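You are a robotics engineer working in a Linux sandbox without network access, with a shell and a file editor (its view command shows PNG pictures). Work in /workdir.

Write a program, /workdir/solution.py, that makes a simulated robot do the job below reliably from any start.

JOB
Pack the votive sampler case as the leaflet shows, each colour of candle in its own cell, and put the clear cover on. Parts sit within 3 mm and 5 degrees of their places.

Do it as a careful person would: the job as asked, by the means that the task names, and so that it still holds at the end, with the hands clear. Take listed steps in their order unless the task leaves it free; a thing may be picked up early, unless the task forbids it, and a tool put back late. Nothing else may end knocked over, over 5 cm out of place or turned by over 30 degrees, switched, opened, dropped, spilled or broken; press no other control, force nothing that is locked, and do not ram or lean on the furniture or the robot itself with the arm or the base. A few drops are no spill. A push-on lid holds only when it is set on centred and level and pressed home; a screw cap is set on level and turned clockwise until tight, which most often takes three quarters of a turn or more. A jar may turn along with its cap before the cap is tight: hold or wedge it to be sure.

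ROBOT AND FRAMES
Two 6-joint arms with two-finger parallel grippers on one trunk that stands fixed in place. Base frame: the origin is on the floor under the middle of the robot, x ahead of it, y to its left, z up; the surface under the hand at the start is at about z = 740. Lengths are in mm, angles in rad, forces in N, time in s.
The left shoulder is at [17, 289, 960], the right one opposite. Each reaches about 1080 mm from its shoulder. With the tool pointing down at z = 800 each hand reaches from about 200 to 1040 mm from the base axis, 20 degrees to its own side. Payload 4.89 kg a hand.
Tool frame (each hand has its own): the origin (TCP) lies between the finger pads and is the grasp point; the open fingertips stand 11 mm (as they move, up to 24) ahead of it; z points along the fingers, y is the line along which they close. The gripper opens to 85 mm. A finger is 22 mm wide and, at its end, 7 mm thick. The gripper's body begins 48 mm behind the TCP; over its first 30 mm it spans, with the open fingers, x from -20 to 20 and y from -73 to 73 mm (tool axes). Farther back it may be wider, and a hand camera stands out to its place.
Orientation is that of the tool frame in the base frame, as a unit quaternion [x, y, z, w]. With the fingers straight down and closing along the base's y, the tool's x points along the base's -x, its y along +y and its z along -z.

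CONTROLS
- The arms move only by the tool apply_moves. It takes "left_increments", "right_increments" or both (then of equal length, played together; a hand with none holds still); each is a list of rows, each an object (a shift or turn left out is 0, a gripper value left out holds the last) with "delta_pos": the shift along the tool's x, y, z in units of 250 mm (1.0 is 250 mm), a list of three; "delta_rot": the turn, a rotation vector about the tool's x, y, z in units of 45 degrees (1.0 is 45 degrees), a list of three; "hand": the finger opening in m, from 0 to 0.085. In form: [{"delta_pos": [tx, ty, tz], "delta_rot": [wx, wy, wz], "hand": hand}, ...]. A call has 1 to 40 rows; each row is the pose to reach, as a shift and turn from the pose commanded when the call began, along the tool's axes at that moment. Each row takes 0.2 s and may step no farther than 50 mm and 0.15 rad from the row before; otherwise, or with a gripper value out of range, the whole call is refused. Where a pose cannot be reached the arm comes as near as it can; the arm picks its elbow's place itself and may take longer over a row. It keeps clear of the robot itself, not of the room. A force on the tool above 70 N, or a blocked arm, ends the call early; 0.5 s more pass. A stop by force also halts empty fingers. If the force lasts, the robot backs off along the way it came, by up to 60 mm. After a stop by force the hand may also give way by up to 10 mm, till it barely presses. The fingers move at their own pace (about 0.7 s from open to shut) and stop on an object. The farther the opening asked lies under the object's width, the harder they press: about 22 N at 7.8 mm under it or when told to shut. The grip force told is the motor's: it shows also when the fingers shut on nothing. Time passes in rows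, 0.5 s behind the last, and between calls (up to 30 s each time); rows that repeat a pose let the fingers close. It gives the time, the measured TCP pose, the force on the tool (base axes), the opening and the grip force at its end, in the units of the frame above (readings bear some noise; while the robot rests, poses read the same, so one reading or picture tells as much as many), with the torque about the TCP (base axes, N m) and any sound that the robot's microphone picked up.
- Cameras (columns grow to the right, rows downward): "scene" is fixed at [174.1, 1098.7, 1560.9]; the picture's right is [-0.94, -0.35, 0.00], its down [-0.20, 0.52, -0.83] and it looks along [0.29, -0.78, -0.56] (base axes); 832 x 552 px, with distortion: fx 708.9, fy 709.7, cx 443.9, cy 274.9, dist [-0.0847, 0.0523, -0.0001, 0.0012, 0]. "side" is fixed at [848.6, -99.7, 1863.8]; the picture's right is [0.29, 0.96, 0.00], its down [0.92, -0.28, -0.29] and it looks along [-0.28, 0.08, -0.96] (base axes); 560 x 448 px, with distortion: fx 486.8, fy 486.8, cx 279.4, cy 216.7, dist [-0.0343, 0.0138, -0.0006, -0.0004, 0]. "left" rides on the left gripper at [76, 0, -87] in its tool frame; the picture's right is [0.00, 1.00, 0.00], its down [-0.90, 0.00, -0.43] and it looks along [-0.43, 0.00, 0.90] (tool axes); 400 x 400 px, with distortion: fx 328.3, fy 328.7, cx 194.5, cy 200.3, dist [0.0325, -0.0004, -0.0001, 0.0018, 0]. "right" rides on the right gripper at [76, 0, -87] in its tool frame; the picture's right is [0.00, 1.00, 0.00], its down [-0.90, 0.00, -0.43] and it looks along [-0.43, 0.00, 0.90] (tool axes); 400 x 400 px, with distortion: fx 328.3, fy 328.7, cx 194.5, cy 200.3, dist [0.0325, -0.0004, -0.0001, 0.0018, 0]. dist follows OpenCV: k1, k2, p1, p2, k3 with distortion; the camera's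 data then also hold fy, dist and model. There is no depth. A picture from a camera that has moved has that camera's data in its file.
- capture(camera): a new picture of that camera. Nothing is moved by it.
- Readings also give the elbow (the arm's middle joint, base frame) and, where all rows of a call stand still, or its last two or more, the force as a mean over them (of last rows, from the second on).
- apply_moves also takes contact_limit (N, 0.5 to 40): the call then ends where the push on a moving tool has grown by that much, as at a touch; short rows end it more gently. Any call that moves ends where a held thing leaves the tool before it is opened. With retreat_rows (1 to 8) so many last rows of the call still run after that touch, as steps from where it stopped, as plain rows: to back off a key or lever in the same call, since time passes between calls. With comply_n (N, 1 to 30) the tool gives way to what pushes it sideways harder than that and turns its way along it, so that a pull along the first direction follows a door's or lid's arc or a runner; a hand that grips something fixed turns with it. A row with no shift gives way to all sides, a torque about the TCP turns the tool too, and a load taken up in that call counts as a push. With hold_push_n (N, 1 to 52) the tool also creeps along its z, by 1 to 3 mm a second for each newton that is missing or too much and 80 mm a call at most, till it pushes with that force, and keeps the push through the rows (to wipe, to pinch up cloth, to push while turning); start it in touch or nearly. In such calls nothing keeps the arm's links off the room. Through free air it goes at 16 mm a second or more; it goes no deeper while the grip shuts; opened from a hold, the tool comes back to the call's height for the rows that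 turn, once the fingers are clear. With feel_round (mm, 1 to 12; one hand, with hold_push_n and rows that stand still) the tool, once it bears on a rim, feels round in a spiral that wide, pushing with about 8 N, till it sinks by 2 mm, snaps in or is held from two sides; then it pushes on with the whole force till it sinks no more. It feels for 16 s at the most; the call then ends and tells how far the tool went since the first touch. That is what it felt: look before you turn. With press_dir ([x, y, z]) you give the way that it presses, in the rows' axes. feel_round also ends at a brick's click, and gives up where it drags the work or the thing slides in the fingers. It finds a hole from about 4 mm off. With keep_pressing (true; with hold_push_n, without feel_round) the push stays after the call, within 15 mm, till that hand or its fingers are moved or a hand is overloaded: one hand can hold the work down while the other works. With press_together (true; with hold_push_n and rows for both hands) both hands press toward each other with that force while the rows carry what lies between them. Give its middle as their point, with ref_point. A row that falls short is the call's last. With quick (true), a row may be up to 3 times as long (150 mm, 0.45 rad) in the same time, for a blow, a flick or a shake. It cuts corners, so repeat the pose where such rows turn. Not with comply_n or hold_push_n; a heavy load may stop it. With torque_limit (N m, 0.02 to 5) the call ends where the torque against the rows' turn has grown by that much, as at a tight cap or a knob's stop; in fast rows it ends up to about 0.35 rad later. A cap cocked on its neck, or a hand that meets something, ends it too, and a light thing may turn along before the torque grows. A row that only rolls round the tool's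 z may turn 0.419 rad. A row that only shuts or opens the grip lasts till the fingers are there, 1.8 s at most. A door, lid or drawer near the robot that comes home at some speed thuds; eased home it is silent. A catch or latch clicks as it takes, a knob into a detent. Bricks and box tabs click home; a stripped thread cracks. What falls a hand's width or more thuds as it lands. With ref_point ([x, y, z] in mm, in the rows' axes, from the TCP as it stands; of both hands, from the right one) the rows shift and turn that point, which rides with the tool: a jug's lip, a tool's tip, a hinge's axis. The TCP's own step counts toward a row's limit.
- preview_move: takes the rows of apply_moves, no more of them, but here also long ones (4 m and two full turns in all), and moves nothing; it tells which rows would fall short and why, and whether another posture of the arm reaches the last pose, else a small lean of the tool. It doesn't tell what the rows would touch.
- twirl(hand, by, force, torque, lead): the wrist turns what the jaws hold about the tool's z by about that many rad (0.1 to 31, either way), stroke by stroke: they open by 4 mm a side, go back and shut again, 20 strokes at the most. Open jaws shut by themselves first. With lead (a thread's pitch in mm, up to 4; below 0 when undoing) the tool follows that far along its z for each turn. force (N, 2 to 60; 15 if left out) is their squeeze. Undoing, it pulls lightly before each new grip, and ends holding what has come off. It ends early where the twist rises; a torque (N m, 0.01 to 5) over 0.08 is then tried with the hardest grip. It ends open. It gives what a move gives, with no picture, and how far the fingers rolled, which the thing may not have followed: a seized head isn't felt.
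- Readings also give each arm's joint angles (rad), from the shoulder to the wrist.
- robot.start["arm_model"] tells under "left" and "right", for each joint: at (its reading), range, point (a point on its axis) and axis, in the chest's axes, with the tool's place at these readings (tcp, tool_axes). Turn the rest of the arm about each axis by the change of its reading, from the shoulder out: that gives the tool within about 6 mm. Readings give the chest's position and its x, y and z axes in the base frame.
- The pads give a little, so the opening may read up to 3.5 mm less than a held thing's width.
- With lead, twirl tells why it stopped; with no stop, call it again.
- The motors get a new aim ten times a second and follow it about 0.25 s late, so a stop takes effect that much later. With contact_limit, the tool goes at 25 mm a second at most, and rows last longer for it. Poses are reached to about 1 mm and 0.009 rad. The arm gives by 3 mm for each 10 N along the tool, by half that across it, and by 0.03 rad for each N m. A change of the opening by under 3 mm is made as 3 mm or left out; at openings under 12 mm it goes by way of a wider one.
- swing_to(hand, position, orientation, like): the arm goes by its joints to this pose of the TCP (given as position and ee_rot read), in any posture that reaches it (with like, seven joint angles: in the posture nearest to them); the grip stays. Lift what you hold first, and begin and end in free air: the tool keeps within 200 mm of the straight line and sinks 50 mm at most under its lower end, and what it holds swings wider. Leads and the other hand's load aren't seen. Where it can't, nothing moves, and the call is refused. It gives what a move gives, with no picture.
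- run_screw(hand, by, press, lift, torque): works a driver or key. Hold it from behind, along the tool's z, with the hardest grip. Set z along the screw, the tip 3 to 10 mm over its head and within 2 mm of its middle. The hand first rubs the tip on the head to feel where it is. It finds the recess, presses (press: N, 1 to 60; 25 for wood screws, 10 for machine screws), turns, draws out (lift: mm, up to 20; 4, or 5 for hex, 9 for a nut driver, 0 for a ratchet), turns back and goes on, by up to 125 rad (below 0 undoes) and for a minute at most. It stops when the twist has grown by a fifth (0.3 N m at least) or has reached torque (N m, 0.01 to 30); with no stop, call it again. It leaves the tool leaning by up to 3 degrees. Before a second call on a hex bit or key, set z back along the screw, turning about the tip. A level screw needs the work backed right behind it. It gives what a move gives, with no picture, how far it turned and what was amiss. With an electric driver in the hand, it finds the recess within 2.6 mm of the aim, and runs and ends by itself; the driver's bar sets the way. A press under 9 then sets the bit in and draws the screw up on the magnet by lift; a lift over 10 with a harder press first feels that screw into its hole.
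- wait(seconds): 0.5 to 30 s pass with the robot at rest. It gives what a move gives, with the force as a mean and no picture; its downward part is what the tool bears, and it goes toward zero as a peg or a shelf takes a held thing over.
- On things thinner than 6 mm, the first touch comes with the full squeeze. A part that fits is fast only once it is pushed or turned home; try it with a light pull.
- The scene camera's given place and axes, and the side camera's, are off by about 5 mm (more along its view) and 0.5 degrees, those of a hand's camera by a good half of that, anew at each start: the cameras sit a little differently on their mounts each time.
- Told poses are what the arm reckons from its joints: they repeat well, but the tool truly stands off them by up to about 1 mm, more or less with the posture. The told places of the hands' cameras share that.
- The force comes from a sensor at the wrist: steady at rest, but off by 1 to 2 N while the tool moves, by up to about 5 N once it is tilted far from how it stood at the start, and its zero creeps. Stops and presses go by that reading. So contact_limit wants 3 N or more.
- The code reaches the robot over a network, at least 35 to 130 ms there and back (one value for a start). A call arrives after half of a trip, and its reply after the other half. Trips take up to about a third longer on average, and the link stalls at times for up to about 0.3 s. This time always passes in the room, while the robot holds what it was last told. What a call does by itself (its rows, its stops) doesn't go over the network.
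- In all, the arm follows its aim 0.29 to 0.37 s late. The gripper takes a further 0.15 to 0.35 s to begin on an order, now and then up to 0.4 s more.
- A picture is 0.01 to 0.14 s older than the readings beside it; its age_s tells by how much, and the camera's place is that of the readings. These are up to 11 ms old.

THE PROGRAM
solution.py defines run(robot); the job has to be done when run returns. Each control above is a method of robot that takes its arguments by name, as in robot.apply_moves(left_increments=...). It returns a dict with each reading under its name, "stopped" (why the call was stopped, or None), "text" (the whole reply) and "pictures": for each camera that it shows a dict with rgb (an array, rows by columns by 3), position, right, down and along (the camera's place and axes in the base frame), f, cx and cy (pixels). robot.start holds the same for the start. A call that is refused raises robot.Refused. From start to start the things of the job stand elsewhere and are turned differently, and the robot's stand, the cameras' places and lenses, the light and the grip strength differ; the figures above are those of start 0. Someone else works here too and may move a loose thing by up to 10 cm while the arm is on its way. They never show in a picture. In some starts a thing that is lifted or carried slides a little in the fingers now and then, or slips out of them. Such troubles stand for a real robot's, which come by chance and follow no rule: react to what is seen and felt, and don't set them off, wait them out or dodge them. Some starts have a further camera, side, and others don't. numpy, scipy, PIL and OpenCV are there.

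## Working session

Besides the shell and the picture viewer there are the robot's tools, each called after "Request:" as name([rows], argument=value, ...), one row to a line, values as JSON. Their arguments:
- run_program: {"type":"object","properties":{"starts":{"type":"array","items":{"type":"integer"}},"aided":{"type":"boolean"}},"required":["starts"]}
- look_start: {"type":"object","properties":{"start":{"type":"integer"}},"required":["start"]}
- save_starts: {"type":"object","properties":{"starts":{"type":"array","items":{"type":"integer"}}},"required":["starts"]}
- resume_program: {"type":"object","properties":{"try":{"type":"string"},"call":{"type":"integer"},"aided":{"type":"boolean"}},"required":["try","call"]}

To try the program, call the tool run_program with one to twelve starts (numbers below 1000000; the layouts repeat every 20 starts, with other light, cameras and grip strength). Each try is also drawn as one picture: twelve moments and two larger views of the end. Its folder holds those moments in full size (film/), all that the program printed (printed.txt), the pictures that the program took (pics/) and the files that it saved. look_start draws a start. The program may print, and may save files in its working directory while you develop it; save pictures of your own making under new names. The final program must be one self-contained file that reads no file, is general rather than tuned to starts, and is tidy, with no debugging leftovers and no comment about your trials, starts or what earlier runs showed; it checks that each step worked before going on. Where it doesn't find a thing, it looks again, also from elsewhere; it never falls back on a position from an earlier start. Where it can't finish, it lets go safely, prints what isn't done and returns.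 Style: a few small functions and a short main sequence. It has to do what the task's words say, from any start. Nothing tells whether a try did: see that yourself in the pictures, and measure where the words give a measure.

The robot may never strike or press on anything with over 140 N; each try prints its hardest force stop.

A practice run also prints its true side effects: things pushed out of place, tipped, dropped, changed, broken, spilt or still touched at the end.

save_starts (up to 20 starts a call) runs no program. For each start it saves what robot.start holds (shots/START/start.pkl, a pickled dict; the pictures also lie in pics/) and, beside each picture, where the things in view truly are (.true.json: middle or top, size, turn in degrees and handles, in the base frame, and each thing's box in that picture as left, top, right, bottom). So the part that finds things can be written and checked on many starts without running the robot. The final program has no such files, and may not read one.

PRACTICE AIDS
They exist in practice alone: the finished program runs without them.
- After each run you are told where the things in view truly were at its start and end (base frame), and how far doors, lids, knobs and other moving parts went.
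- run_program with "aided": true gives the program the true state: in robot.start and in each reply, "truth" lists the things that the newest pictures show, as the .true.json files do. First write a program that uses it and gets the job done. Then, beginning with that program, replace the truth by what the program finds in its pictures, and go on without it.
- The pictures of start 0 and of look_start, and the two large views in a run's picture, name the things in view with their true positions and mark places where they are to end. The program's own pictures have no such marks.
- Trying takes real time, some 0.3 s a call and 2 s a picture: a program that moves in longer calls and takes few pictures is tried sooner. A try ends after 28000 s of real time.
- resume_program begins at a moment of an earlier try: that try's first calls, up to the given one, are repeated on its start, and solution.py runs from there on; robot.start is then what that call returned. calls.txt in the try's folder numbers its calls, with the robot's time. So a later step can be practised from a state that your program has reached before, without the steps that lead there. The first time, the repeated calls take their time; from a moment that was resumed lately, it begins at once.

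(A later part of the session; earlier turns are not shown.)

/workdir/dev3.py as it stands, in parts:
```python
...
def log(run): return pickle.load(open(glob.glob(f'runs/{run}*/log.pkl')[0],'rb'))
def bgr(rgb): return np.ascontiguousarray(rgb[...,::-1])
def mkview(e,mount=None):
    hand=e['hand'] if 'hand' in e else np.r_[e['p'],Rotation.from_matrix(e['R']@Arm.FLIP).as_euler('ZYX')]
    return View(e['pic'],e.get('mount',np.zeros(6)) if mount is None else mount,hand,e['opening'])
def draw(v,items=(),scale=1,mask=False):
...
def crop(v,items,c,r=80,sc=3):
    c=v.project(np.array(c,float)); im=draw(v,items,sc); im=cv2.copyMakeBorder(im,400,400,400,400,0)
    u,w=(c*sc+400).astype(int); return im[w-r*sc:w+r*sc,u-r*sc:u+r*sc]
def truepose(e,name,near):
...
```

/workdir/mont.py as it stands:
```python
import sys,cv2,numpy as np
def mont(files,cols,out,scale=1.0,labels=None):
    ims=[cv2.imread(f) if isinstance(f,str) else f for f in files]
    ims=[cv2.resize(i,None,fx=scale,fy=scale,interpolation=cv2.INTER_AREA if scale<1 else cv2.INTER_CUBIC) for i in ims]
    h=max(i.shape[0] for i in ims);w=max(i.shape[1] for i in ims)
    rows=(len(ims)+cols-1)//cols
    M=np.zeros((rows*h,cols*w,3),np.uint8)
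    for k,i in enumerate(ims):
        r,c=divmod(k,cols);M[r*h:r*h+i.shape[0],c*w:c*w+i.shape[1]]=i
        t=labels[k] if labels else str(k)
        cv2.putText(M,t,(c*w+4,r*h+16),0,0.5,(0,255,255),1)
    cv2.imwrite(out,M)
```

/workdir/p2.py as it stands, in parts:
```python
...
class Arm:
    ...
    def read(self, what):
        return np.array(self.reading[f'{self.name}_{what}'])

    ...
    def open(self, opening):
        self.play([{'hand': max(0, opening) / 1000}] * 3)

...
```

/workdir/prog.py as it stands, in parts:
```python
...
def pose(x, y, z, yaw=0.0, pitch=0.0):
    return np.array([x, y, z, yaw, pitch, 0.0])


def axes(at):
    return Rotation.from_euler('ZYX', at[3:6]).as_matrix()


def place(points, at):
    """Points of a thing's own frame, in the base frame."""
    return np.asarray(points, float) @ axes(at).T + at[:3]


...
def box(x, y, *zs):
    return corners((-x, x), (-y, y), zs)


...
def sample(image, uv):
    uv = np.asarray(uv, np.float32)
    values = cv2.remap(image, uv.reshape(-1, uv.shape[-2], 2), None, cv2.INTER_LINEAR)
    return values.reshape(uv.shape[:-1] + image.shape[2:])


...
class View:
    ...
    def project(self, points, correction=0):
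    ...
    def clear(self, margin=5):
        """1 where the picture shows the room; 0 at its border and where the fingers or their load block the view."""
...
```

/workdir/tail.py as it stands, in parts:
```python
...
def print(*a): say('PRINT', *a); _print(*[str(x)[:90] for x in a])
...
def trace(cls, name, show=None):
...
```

```bash
cd /workdir && cat > t_after.py <<'EOF'
from dev3 import *
import re,sys
ims=[];labs=[]
for d in sorted(sum([glob.glob(f'runs/{a}*') for a in sys.argv[1:]],[])):
    tr=open(d+'/trace.txt').read().split('\n'); l=None
    for line in tr:
        if 'left the tool' in line and 'STOP' in line:
            l=l or log(d[5:]); c=int(re.search(r' c(\d+)',line).group(1)); p=np.array(re.search(r'\((-?[\d.]+) (-?[\d.]+) (-?[\d.]+) \|',line).groups(),float)
            before=[e for e in l if e['call']<c][-1]; name=before['fits'][0]['name']; p0=before['fits'][0]['at'][:3]; m=(p+p0)/2; m[2]=750
            after=[e for e in l if e['call']>c][:12]
            def sc(e):
                v=mkview(e); uv=v.project(m+box(60,60,0)); return sample(v.clear(),np.vstack([uv,v.project(m[None])])).mean()*1000-np.linalg.norm(v.eye-m)
            e=max(after,key=sc); ims.append(crop(mkview(e),[(name,before['fits'][0]['at'])],m,100,2)); labs.append(d[9:]+' '+name)
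            print(d[5:],name,p0.round(),p,[(t['name'],t['centre'],t['tilt'],t['yaw']) for t in e['truth'] if np.hypot(*(t['centre'][:2]-m[:2]))<130 and t['name'][-5:]==name[-5:]])
mont(ims,4,'v/a.png',labels=labs)
EOF
OMP_NUM_THREADS=1 python3 t_after.py 013
```

```text
013_start43 short divider [838. 270. 746.] [841.3 248.8 858. ] [('short divider', [838.0, 267.0, 760.0], 0, -79.0), ('short divider', [785.0, 328.0, 760.0], 0, -79.0)]
013_start45 glass [479. 342. 740.] [478.8 341.9 866.9] [('votive glass', [481.0, 341.0, 760.0], 0, -131.0), ('votive glass', [582.0, 410.0, 760.0], 0, 151.0)]
013_start49 short divider [830. 214. 746.] [788.8 173.9 937. ] [('short divider', [830.0, 214.0, 760.0], 0, -92.0)]
013_start49 glass [527. 226. 740.] [538.2 170.1 938.8] [('votive glass', [527.0, 227.0, 760.0], 0, 31.0)]
013_start50 short divider [778. 270. 746.] [778.2 291.4 857.4] [('short divider', [818.0, 336.0, 760.0], 0, -90.0), ('short divider', [778.0, 269.0, 760.0], 0, -90.0)]
013_start50 cover [781.  -5. 740.] [655.1   4.2 940. ] []
013_start51 short divider [681. 217. 746.] [682.9 238.3 858.5] [('short divider', [728.0, 279.0, 760.0], 0, -97.0), ('short divider', [651.0, 218.0, 741.0], 90, -96.0)]
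```

View /workdir/v/a.png

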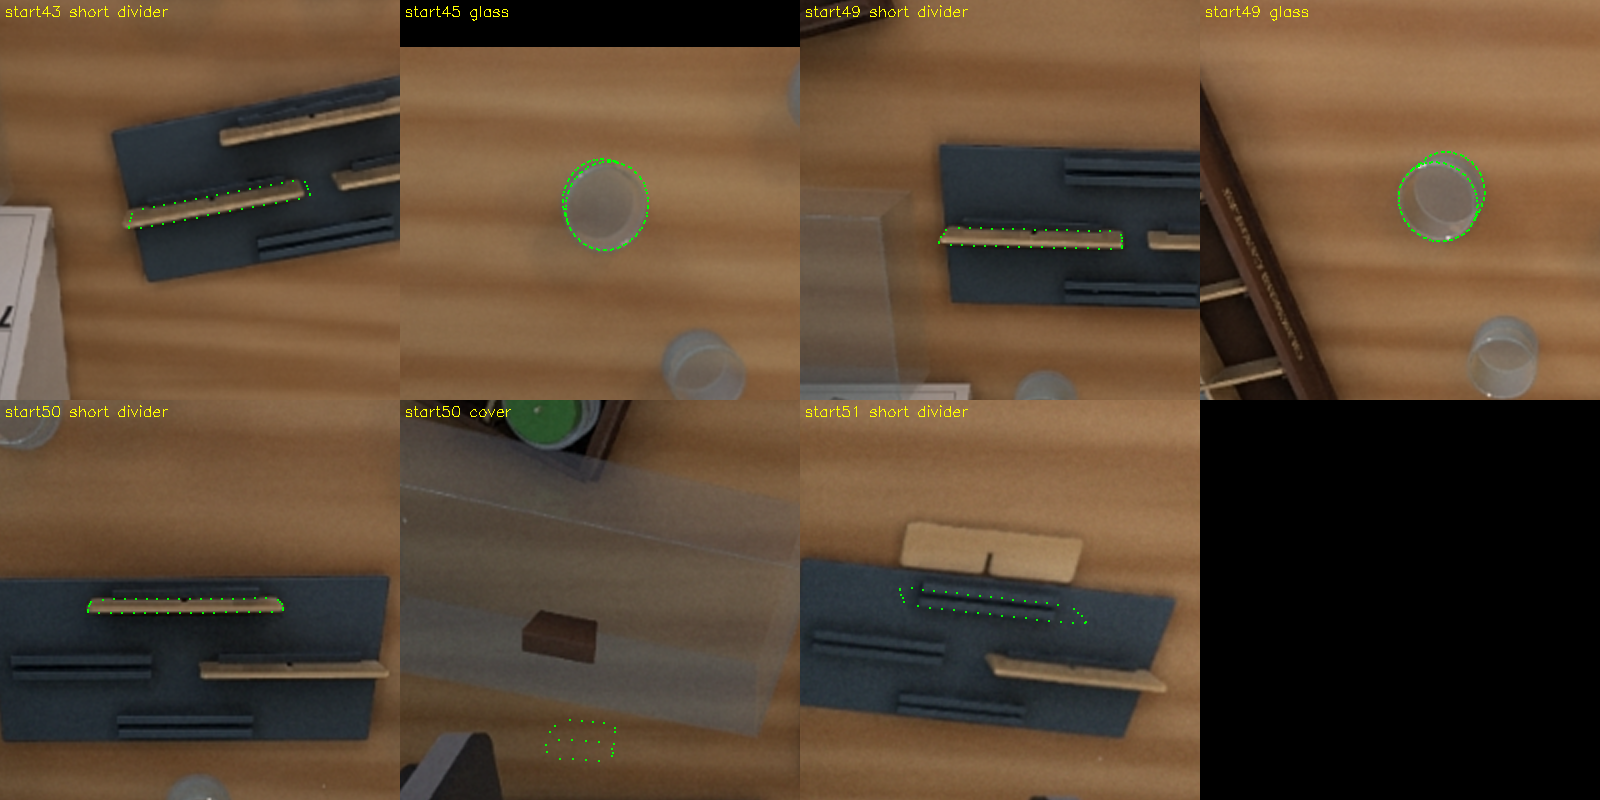

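```bash
cd /workdir && cat > t_div.py <<'EOF'
from dev3 import *
import sys,re
rows=[]
for d in sorted(sum([glob.glob(f'runs/{a}*') for a in sys.argv[1:]],[])):
    l=log(d[5:]); f=d+'/trace.txt' if glob.glob(d+'/trace.txt') else d+'/printed.txt'; tr=open(f).read().split('\n'); o=d[9:]+': '; k=0
    for e in l:
        if e['load'] and 'divider' in e['load'][0] and e['tag'].endswith('insert') and e['hand'][2]<850 and k<6:
            name=e['load'][0]; fd=e['fits'][0]; fc=e['fits'][-1]; t=truepose(e,name,fd['at']); tc=truepose(e,'case',fc['at'])
            if t is None or tc is None or t[1]>1: continue
            A=axes(pose(0,0,0,e['hand'][3])); ed=(fd['at'][:3]-t[0][:3])@A; ec=(fc['at'][:3]-tc[0][:3])@A
            i=next(i for i,x in enumerate(tr) if '#%d case'%e['n'] in x); fe=[float(x.split('feel')[1].split()[0]) for x in tr[i+1:i+4] if 'feel' in x]
            nxt=tr[i+2]
            rows.append([name[0]=='l',ed[0],ec[0],ed[1],ec[1],fe[0]-5]); k+=1
            o+=' %s[%.1f %.1f]%.0f%s'%(name[0],ec[0]-ed[0],ec[1]-ed[1],fe[0]-5,'' if len(fe)<3 or 'feel' not in nxt else '/%.0f,%.0f'%(fe[1]-6,fe[2]-6))
    print(o)
r=np.array(rows); print('mean',r.mean(0),'sd',r.std(0)); print('long',r[r[:,0]==1].mean(0),'short',r[r[:,0]==0].mean(0))
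EOF
OMP_NUM_THREADS=1 python3 t_div.py 012 013; OMP_NUM_THREADS=1 python3 -c "
from dev3 import *
l=log('013_start51'); ims=[]
es=sorted([e for e in l if e['call']>397],key=lambda e:np.linalg.norm(mkview(e).eye-(651,218,741))+1000*(sample(mkview(e).clear(),mkview(e).project(np.array([[651,218,741.]])))[0]<1))
v=mkview(es[0]); print(v.eye); X,Y=np.meshgrid(np.arange(-70,70,.2),np.arange(-25,25,.2))
ims.append(bgr(sample(v.rgb,v.project(place(np.dstack([X,Y,0*X+3]),pose(651,218,740,np.radians(-96)))))).astype(np.uint8))
l=log('013_start56')
for n in (23,27,38,39,41): e=l[n]; ims.append(draw(mkview(e),[(f['name'],f['at']) for f in (e['fits'][0],e['fits'][-1])],1))
mont(ims[1:],5,'v/b.png'); b=cv2.imread('v/b.png'); a=cv2.copyMakeBorder(ims[0],0,0,0,b.shape[1]-ims[0].shape[1],0); cv2.imwrite('v/a.png',np.vstack([a,b]))"
```

```text
start41:  l[-0.2 0.4]-0/0,0 s[0.5 0.2]27 s[1.3 0.3]-0/0,0 s[1.4 0.3]-0/0,0 s[0.4 0.7]-0/0,0
start44:  l[0.2 0.6]25/-0,-0 s[-0.6 0.5]27 s[0.3 -0.1]-0/0,-0 s[-0.4 0.7]26 s[0.7 0.6]-0/-0,0 s[0.9 0.2]26
start46:  l[0.1 -0.3]-0/-1,-1 s[0.6 -0.3]0/-1,-1 s[0.1 0.4]0/-1,-1 s[0.1 -0.3]0/-1,-1
start47:  l[-0.0 -0.7]0/-1,-2 s[0.5 0.2]12/-1,-1 s[0.9 -0.5]0/-1,-1
start42:  l[-0.9 -0.1]-0/-0,-1 s[-0.1 0.2]-0/-1,-0 s[0.4 0.7]27 s[0.4 0.9]-0/-1,-0 s[0.8 1.1]27 s[0.7 0.9]26
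start43:  l[0.1 0.8]0/0,0 s[-0.7 0.5]-0/0,0 s[-0.2 -0.1]26 s[0.3 0.3]26/0,0 s[-0.7 -0.0]-0/0,0
start45:  s[-0.6 0.2]0/-0,-0 s[-0.2 -0.1]0/-0,-0
start48:  l[1.3 -1.0]0/-0,-0 s[0.8 0.1]-0/-0,-1 s[0.9 -0.1]-1/0,-1 s[0.1 -0.3]-0/0,-0
start49:  l[0.0 -0.1]-0/-1,-0 s[0.7 0.5]0/0,0 s[1.1 0.7]-0/-0,-0 s[1.3 -0.2]0/-0,0
start50:  s[-0.3 -0.0]-0/-0,-0 s[0.6 0.7]24/-0,-0
start51:  l[-0.1 -0.1]-0/0,-0 s[-0.2 -0.4]3/-1,-0
start52:  l[0.6 -0.7]-0/-0,-0 s[0.7 0.4]-0/-0,-1 s[-0.2 0.6]26 s[1.1 0.5]26 s[0.3 0.5]27 s[0.8 0.2]-0/-0,-0
start53:  l[0.0 0.2]-0/-1,-1 s[0.1 0.6]-0/-0,-1 s[0.6 0.7]0/-0,-0 s[0.6 -0.5]26 s[0.4 0.2]-0/-0,-1
start54:  l[0.3 0.1]-0/-0,-0 s[0.4 0.1]0/-0,-0 s[0.1 0.3]0/-0,-0 s[-0.2 0.2]-0/-1,-0
start55:  l[-0.3 0.7]-0/-1,-0 s[-1.0 0.1]0/-0,0 s[-0.2 0.0]-0/-0,-0 s[0.3 -0.4]-0/-0,-0
start56:  l[-0.6 0.1]27 l[-0.8 -0.3]18/25,3 l[-0.4 -0.2]7/-0,-0 s[0.4 -0.2]-0/-1,-1 s[-0.9 0.2]26/9,24
mean [ 0.24 -0.26 -0.04 -0.24 -0.07  7.16] sd [ 0.43  0.58  0.46  0.53  0.53 11.43]
long [ 1.    0.   -0.04 -0.14 -0.18  4.73] short [ 0.   -0.35 -0.05 -0.27 -0.03  7.92]
[673.6 162.7 943.4]
```

View /workdir/v/a.png

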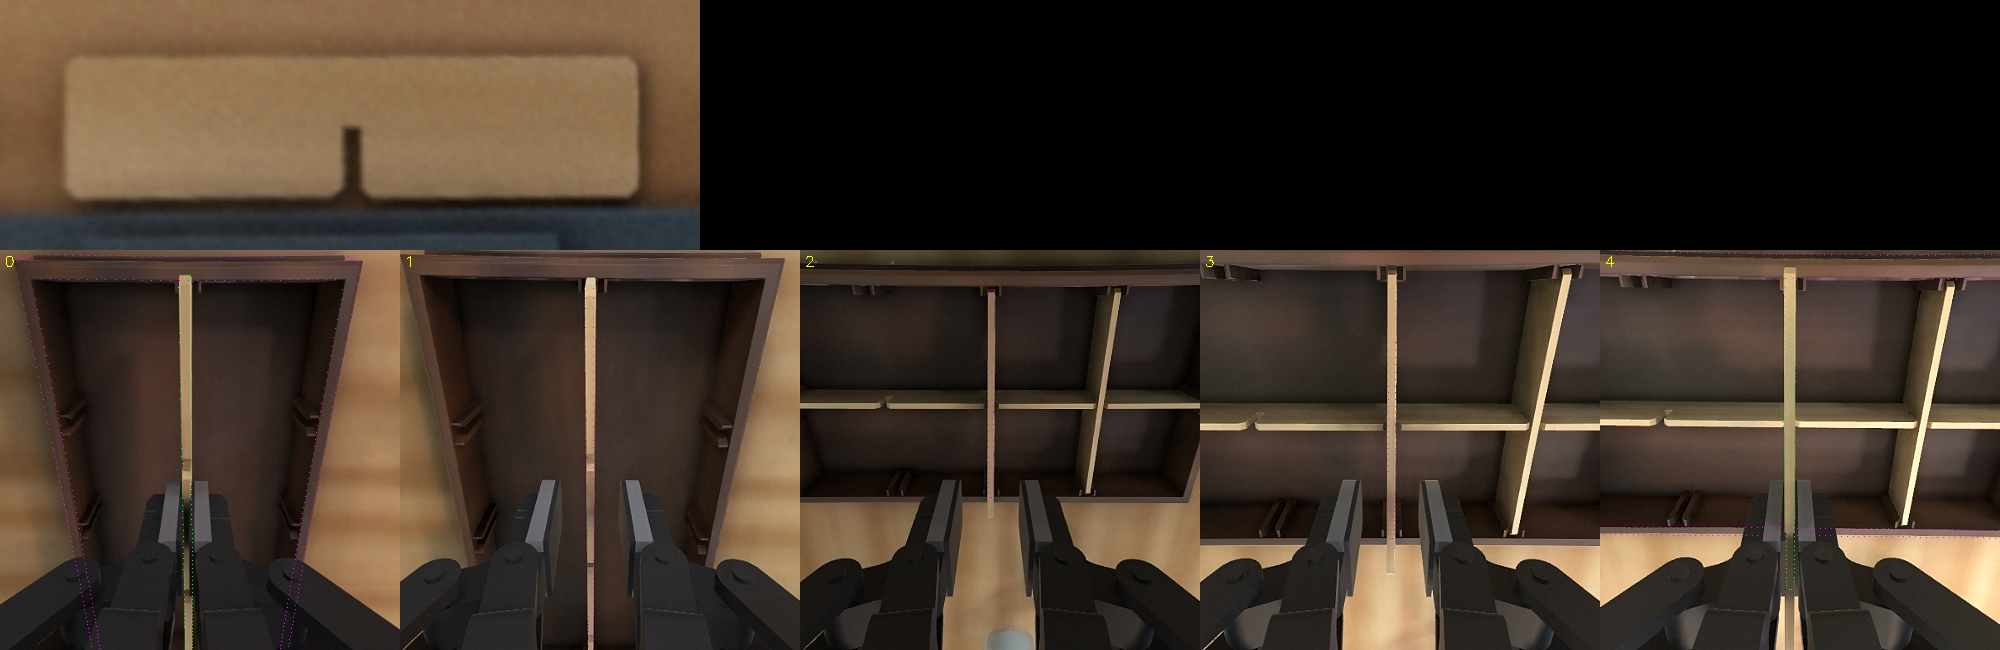

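```bash
cd /workdir && ls && wc -l p1.py p2.py tail.py && cat p1.py
```

```text
__pycache__
base.py
col.py
dev.py
dev2.py
dev3.py
fit_case.py
geo.py
mk.sh
mont.py
mounts.pkl
p1.py
p1_old.py
p1_vision.py
p2.py
pics
prog.py
runs
shots
solution.py
start0
t_after.py
t_cal.py
t_close.py
t_det.py
t_div.py
t_f.py
t_inv.py
t_leaf.py
t_p2.py
t_phys.py
t_plan.py
t_prof.py
t_re.py
t_room.py
t_shape.py
t_show.py
t_slip.py
t_survey.py
t_wall.py
t_zoom.py
tail.py
v
vis.py
worlds.pkl
  310 p1.py
  414 p2.py
   62 tail.py
  786 total
"""Packs the votive sampler case: dividers, glasses, candles, match jar and clear cover.

Lengths are in mm, angles in rad.  A pose is (x, y, z, yaw, pitch, roll) in the base frame and
places the middle of a thing's underside.  Everything is found with the two hand cameras.
"""
from collections import namedtuple
from functools import cached_property
from itertools import product

import cv2
import numpy as np
from scipy import ndimage
from scipy.spatial.transform import Rotation

TABLE = 740.0
UP = np.array([0.0, 0.0, 1.0])


# ---------------------------------------------------------------- geometry

def wrap(angle, period=2 * np.pi):
    return (angle + period / 2) % period - period / 2


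def heading(yaw):
    return np.array([np.cos(yaw), np.sin(yaw), 0.0])


def pose(x, y, z, yaw=0.0, pitch=0.0):
    return np.array([x, y, z, yaw, pitch, 0.0])


def axes(at):
    return Rotation.from_euler('ZYX', at[3:6]).as_matrix()


def place(points, at):
    """Points of a thing's own frame, in the base frame."""
    return np.asarray(points, float) @ axes(at).T + at[:3]


def local(points, at):
    return (np.asarray(points, float) - at[:3]) @ axes(at)


def absolute(at, frame):
    """A pose given in a frame, in the base frame."""
    return np.r_[place(at[:3], frame), Rotation.from_matrix(axes(frame) @ axes(at)).as_euler('ZYX')]


def relative(at, frame):
    return np.r_[local(at[:3], frame), Rotation.from_matrix(axes(frame).T @ axes(at)).as_euler('ZYX')]


def raised(at, height):
    return at + pose(0, 0, height)


def corners(xs, ys, zs):
    return np.array([(x, y, z) for x in xs for y in ys for z in zs], float)


def box(x, y, *zs):
    return corners((-x, x), (-y, y), zs)


def rings(*levels):
    return np.array([heading(a) * r + UP * z for r, z in levels for a in np.arange(36) * np.pi / 18])


def outside(points, half):
    """Level distance of points from a centred disc (half = [radius]) or rectangle; negative within."""
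    if len(half) == 1:
        return np.hypot(points[..., 0], points[..., 1]) - half[0]
    return (np.abs(points[..., :2]) - half).max(-1)


def fingertip(opening):
    """How far the fingertips stand ahead of the TCP."""
    return np.interp(opening, (20, 37, 46, 60, 85), (24, 22.6, 21.4, 18.8, 11))


def fingers(opening):
    """Convex pieces of the fingers in the hand's frame: from the TCP, x away from the camera and z toward the wrist."""
    gap, tip = opening / 2, -fingertip(opening)
    pad = corners((-11, 11), (gap, gap + 7), (tip, tip + 38))
    link = np.vstack([corners((-8, 8), (gap + 7, gap + 11), (tip + 10,)), corners((-16, 16), (gap + 3, gap + 24), (tip + 50,))])
    knuckle = np.vstack([corners((-10, 10), (gap + 20, gap + 42), (tip + 36,)), corners((-20, 20), (gap + 3, 78), (48,))])
    return [part * (1, side, 1) for part in (pad, link, knuckle) for side in (1, -1)]


# ---------------------------------------------------------------- the things

# half, height: the room it takes up.  width: between the fingers.  grip: where the fingertips go, along it and above
# its underside.  outlines: convex pieces that show in a picture, the whole first, each with the mix of View.channels
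# in which it exceeds its surroundings (None: any edge will do).  presses: points on its top for pressing it home.
Kind = namedtuple('Kind', 'half height width grip outlines presses', defaults=[()])
DARK, PALE, BLUISH = (-.6, -.6, -.3, 0), (.7, .7, 0, 0), (-.5, 0, .5, 1)
CANDLE = Kind((18.5,), 46, 37, (0, 36.5), [(rings((17, 0), (18.5, 45.5)), None), (rings((18.5, 45.5)), None)])
TINTS = {'red': (.88, .39, -.38), 'orange': (.35, -.43, -.11), 'yellow': (-.12, -.76, .16), 'green': (-.81, -.24, -.25),
         'blue': (-.72, .90, -.12), 'purple': (.22, 1.1, -.25), 'white': (-.20, .20, .40), 'glass': (-.21, .27, .05)}
KINDS = {
    **{colour: CANDLE for colour in TINTS},
    'glass': Kind((23,), 40, 46, (0, 30.5), [(rings((23, 0), (23, 40)), None), (rings((23, 40)), None)]),
    'jar': Kind((20.5,), 64, 41, (0, 33), [(rings((20.5, 0), (20.5, 47), (15.8, 64)), None), (rings((15.8, 64)), None),
                                           (rings((20.5, 47)), None)]),
    'long divider': Kind((116, 1.5), 28, 3, (-37, 13), [(box(116, 1.5, 0, 28), PALE)], (-88, 88)),
    'short divider': Kind((57, 1.5), 28, 3, (22, 13), [(box(57, 1.5, 0, 28), PALE)], (-30, 30)),
    'cover': Kind((127, 68), 93.5, 14, (0, 75), [(np.vstack([box(18, 5, 69), box(20, 7, 93.5)]), DARK),
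                                                 (box(20, 7, 93.5), None)], (0,)),
    'case': Kind((126.5, 67.5), 34, 0, (), [(np.vstack([box(126.5, 67.5, 0, 5), box(121.5, 62.5, 34)]), BLUISH),
                                            (box(116.5, 57.5, 34), DARK)]),
    'rack': Kind((126, 52), 34, 0, (), [(box(126, 52, 0, 6), BLUISH)]),
}
RACK_SLOTS = {'long divider': [(0, 40), (0, -40)], 'short divider': [(0, 40), (0, -40), (66, 0), (-66, 0)]}

# The leaflet's steps: each part with its seat in the case (x to the right, y to the back).
COLOURS = ('red', 'orange', 'yellow', 'green', 'blue', 'purple', 'white')
CELLS = [(x, y) for y in (29.5, -29.5) for x in (-88.5, -29.5, 29.5, 88.5)]
STEPS = [('long divider', pose(0, 0, 5)),
         *[('short divider', pose(x, 0, 5, np.pi / 2)) for x in (-59, 0, 59)],
         *[('glass', pose(*cell, 5)) for cell in CELLS[:7]],
         *[(colour, pose(*cell, 10)) for colour, cell in zip(COLOURS, CELLS)],
         ('jar', pose(*CELLS[7], 5)),
         ('cover', pose(0, 0, 5))]


# ---------------------------------------------------------------- pictures

def sample(image, uv):
    uv = np.asarray(uv, np.float32)
    values = cv2.remap(image, uv.reshape(-1, uv.shape[-2], 2), None, cv2.INTER_LINEAR)
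    return values.reshape(uv.shape[:-1] + image.shape[2:])


def ramp(value, low, high):
    return np.clip((value - low) / (high - low), 0, 1).astype(np.float32)


class View:
    """A hand camera's picture.  The mount corrects the camera's told place: a shift (mm) and a turn (1/200 rad)."""

    def __init__(self, picture, mount, hand, opening):
        self.picture, self.mount = picture, mount
        self.blocked = [place(part, hand) for part in fingers(opening)]
        self.rgb = picture['rgb'].astype(np.float32)
        self.told = np.array([picture[k] for k in ('right', 'down', 'along')])
        self.eye = np.array(picture['position'])

    def project(self, points, correction=0):
        mount = self.mount + correction
        turn = cv2.Rodrigues(mount[3:] / 200)[0] @ self.told
        q = (points - (self.eye + mount[:3] @ self.told)) @ turn.T
        x, y = (q[..., k] / np.maximum(q[..., 2], 1) for k in (0, 1))
        k1, k2, p1, p2, _ = self.picture['dist']
        r = np.minimum(x * x + y * y, 2)
        g = 1 + k1 * r + k2 * r * r
        u = x * g + 2 * p1 * x * y + p2 * r
        v = y * g + 2 * p2 * x * y + p1 * r
        u, v = u + 2 * p2 * x * x, v + 2 * p1 * y * y
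        return np.stack([self.picture['cx'] + self.picture['f'] * u, self.picture['cy'] + self.picture['fy'] * v], -1)

    def clear(self, margin=5):
        """1 where the picture shows the room; 0 at its border and where the fingers or their load block the view."""
        mask = np.pad(np.ones(np.subtract(self.rgb.shape[:2], 8), np.float32), 4)
        for points in self.blocked:
            hull = cv2.convexHull(np.clip(self.project(points), -3000, 3000).astype(np.int32))
            cv2.fillConvexPoly(mask, hull, 0)
            cv2.polylines(mask, [hull], True, 0, margin)
        return mask

    @cached_property
    def tint(self):
        """Log red/green, log blue/green and log brightness, each less that of the table top."""
        log = np.log(cv2.GaussianBlur(self.rgb, (0, 0), .8) + 6)
        tint = np.dstack([log[..., 0] - log[..., 1], log[..., 2] - log[..., 1], log.mean(2)])
        wood = (tint[..., 0] > .1) & (tint[..., 0] < .5) & (tint[..., 1] < -.22) & (tint[..., 1] > -.6)
        if wood.sum() < 2000:
            return tint - np.float32((.29, -.36, 4.6))
        wood &= tint[..., 2] > np.percentile(tint[wood, 2], 90) - .6
        return tint - np.median(tint[wood], 0)

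    @cached_property
    def channels(self):
        """Red, green, blue, and a blueness that shadows leave alone."""
        return np.dstack([self.rgb, 100 * self.tint[..., 1]])

    def likeness(self, name):
        """How much each pixel looks like that thing, from 0 to 1."""
        red, blue, light = np.moveaxis(self.tint, 2, 0)
        if name == 'table':
            return ramp(np.hypot(red, blue), .26, .18) * ramp(light, -.9, -.7)
        if name == 'case':
            return ramp(light, -.25, -.6) * ramp(red, -.3, -.15) * ramp(blue, .06, .14)
        if name == 'rack':
            return ramp(light, -.1, -.4) * ramp(blue - red, .6, .9)
        if name == 'cover':
            return ramp(light - cv2.blur(light, (61, 61)), -.1, -.3) * ramp(red, -.15, -.05) * ramp(red, .6, .4)
        if name == 'jar':
            detail = np.abs(light - cv2.GaussianBlur(light, (0, 0), 2))
            return ramp(cv2.GaussianBlur(detail, (0, 0), 2), .012, .035) * ramp(np.hypot(red, blue), .65, .45)
        want = np.float32(TINTS[name])
        size = np.hypot(*want[:2])
        along = (red * want[0] + blue * want[1]) / size ** 2
        across = np.abs(red * want[1] - blue * want[0]) / size
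        darkest = .15 if name == 'white' else want[2] - .4
        return (ramp(along, .3, .7) * ramp(along, 2.4, 1.8) * ramp(across, .12 + .25 * size, .06 + .12 * size)
                * ramp(light, darkest - .2, darkest))


# ---------------------------------------------------------------- finding things roughly

STEP = 3.0
GRID = np.dstack(np.meshgrid(np.arange(220, 1250, STEP), np.arange(-820, 700, STEP), [0.0]))


def plan_view(views, name, *heights):
    """How much the views agree that a place has the thing's look at all these heights: -0.5 to 0.5."""
    total, weights = -2e-4, 1e-3
    for view in views:
        like, clear = view.likeness(name), view.clear(margin=11)
        layers = [view.project(GRID + UP * (TABLE + h)) for h in heights]
        steep = (view.eye[2] - TABLE) / np.linalg.norm(GRID + UP * TABLE - view.eye, axis=2)
        weight = np.min([sample(clear, uv) for uv in layers], 0) * steep ** 4
        total = total + weight * (np.min([sample(like, uv) for uv in layers], 0) - .5)
        weights = weights + weight
    return (total / weights).astype(np.float32)


def spot(views, name, allowed=1):
    """Likely poses of a thing that stands on the table, as (score, pose), best first."""
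    kind = KINDS[name]
    half, heights = {'case': ((121.5, 62.5), (5, 34)), 'rack': (kind.half, (5,)), 'cover': ((20, 7), (71, 92)),
                     'jar': (kind.half, (10, 40))}.get(name, (kind.half, (3, kind.height - 3)))
    seen, band = plan_view(views, name, *heights), min(14, half[-1] * .6 + 3)
    span = np.arange(-int((sum(half) + band) / STEP), int((sum(half) + band) / STEP) + 1) * STEP
    patch = np.dstack(np.meshgrid(span, span, [0.0]))
    yaws = np.arange(0, np.pi, .06) if len(half) == 2 else [0.0]
    scores = []
    for yaw in yaws:
        gap = outside(local(patch, pose(0, 0, 0, yaw)), half)
        inner, outer = (gap < 0) & (gap > -band), (gap > 1.5) & (gap < band)
        scores.append(cv2.filter2D(seen, -1, inner / inner.sum() - outer / outer.sum(), borderType=cv2.BORDER_CONSTANT))
    best, turn = np.max(scores, 0) * allowed, np.take(yaws, np.argmax(scores, 0))
    peaks = (best == ndimage.maximum_filter(best, int(2.6 * half[0] / STEP))) & (best > .15)
    found = [(score, pose(x, y, TABLE, yaw)) for score, (x, y, _), yaw in zip(best[peaks], GRID[peaks], turn[peaks])]
    return sorted(found, key=lambda f: -f[0])


# ---------------------------------------------------------------- measuring things by their outlines

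def outline(view, hull, state):
    """Points along a hull's outline (own frame), with their pixels and outward normals in the picture."""
    def pixels(points):
        return view.project(place(points, state[:6]), state[6:])

    ring = hull[cv2.convexHull(pixels(hull).astype(np.float32), returnPoints=False)[:, 0]]
    sides = np.roll(ring, -1, 0) - ring
    counts = np.maximum(2, 60 * np.linalg.norm(sides, axis=1) / np.linalg.norm(view.eye - state[:3])).astype(int)
    along = np.concatenate([(np.arange(n) + 1) / (n + 1) for n in counts])[:, None]
    sides = np.repeat(sides, counts, 0)
    points = np.repeat(ring, counts, 0) + along * sides
    tangent = pixels(points + sides * 1e-3) - pixels(points)
    return points, pixels(points), tangent[:, ::-1] * (1, -1) / (np.linalg.norm(tangent, axis=1)[:, None] + 1e-9)


def edges(view, uv, normals, reach, contrast):
    """For each pixel, the best edge along its normal, and whether there is one."""
    offsets = np.arange(-reach - 3, reach + 3.1, .5)
    line = uv[:, None] + offsets[:, None] * normals[:, None]
    profile = np.mean([sample(view.channels, line + k * normals[:, None, ::-1] * (1, -1)) for k in (-1, 0, 1)], 0)
    fall = -2 * ndimage.gaussian_filter1d(profile, 1.6, axis=1, order=1)
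    strength = np.linalg.norm(fall[..., :3], axis=2) if contrast is None else fall @ contrast
    peaks = strength * (strength == ndimage.maximum_filter1d(strength, 3, axis=1)) * (np.abs(offsets) <= reach)
    best = np.clip((peaks * np.exp(-(offsets / reach) ** 2)).argmax(1), 1, len(offsets) - 2)
    rows = np.arange(len(uv))
    a, b, c = (strength[rows, best + k] for k in (-1, 0, 1))
    offset = offsets[best] + .25 * np.clip((a - c) / np.minimum(a - 2 * b + c, -1e-6), -2, 2)
    return uv + offset[:, None] * normals, peaks[rows, best] > 2


def fit(views, name, guess, slack, reaches=(10, 6, 4, 2.5, 2), mount_slack=np.zeros(6)):
    """Fits a pose to the edges in the views; slack says how far each figure may stray from the guess.

    Returns the pose, the share of the outline that lies on edges, and a correction of the camera's mount.
    """
    start, scale = np.r_[guess, np.zeros(6)], np.r_[slack, mount_slack]
    steps, state = np.diag(scale)[scale > 0], start.copy()
    masks = [view.clear() for view in views]
    for reach in reaches:
        matches, shown = [], 0
        for view, mask in zip(views, masks):
            for hull, contrast in KINDS[name].outlines[:1 if reach > 3 else None]:
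                points, uv, normals = outline(view, hull, state)
                target, found = edges(view, uv, normals, reach, contrast)
                free = sample(mask, uv) > .99
                found &= free & (sample(mask, target) > .99)
                matches.append((view, points[found], target[found], normals[found]))
                shown += free.sum()

        def misses(x):
            return np.concatenate([((v.project(place(p, x[:6]), x[6:]) - t) * n).sum(1) for v, p, t, n in matches])

        for _ in range(4):
            miss = misses(state)
            slope = np.array([(misses(state + step * 1e-3) - miss) * 1e3 for step in steps])
            weighted = slope / (miss ** 2 + (.25 * reach) ** 2)
            strayed = (state - start)[scale > 0] / scale[scale > 0]
            state = state - np.linalg.solve(weighted @ slope.T + np.eye(len(steps)), weighted @ miss + strayed) @ steps
    return state[:6], (np.abs(misses(state)) < 1).sum() / max(shown, 40), state[6:]
```

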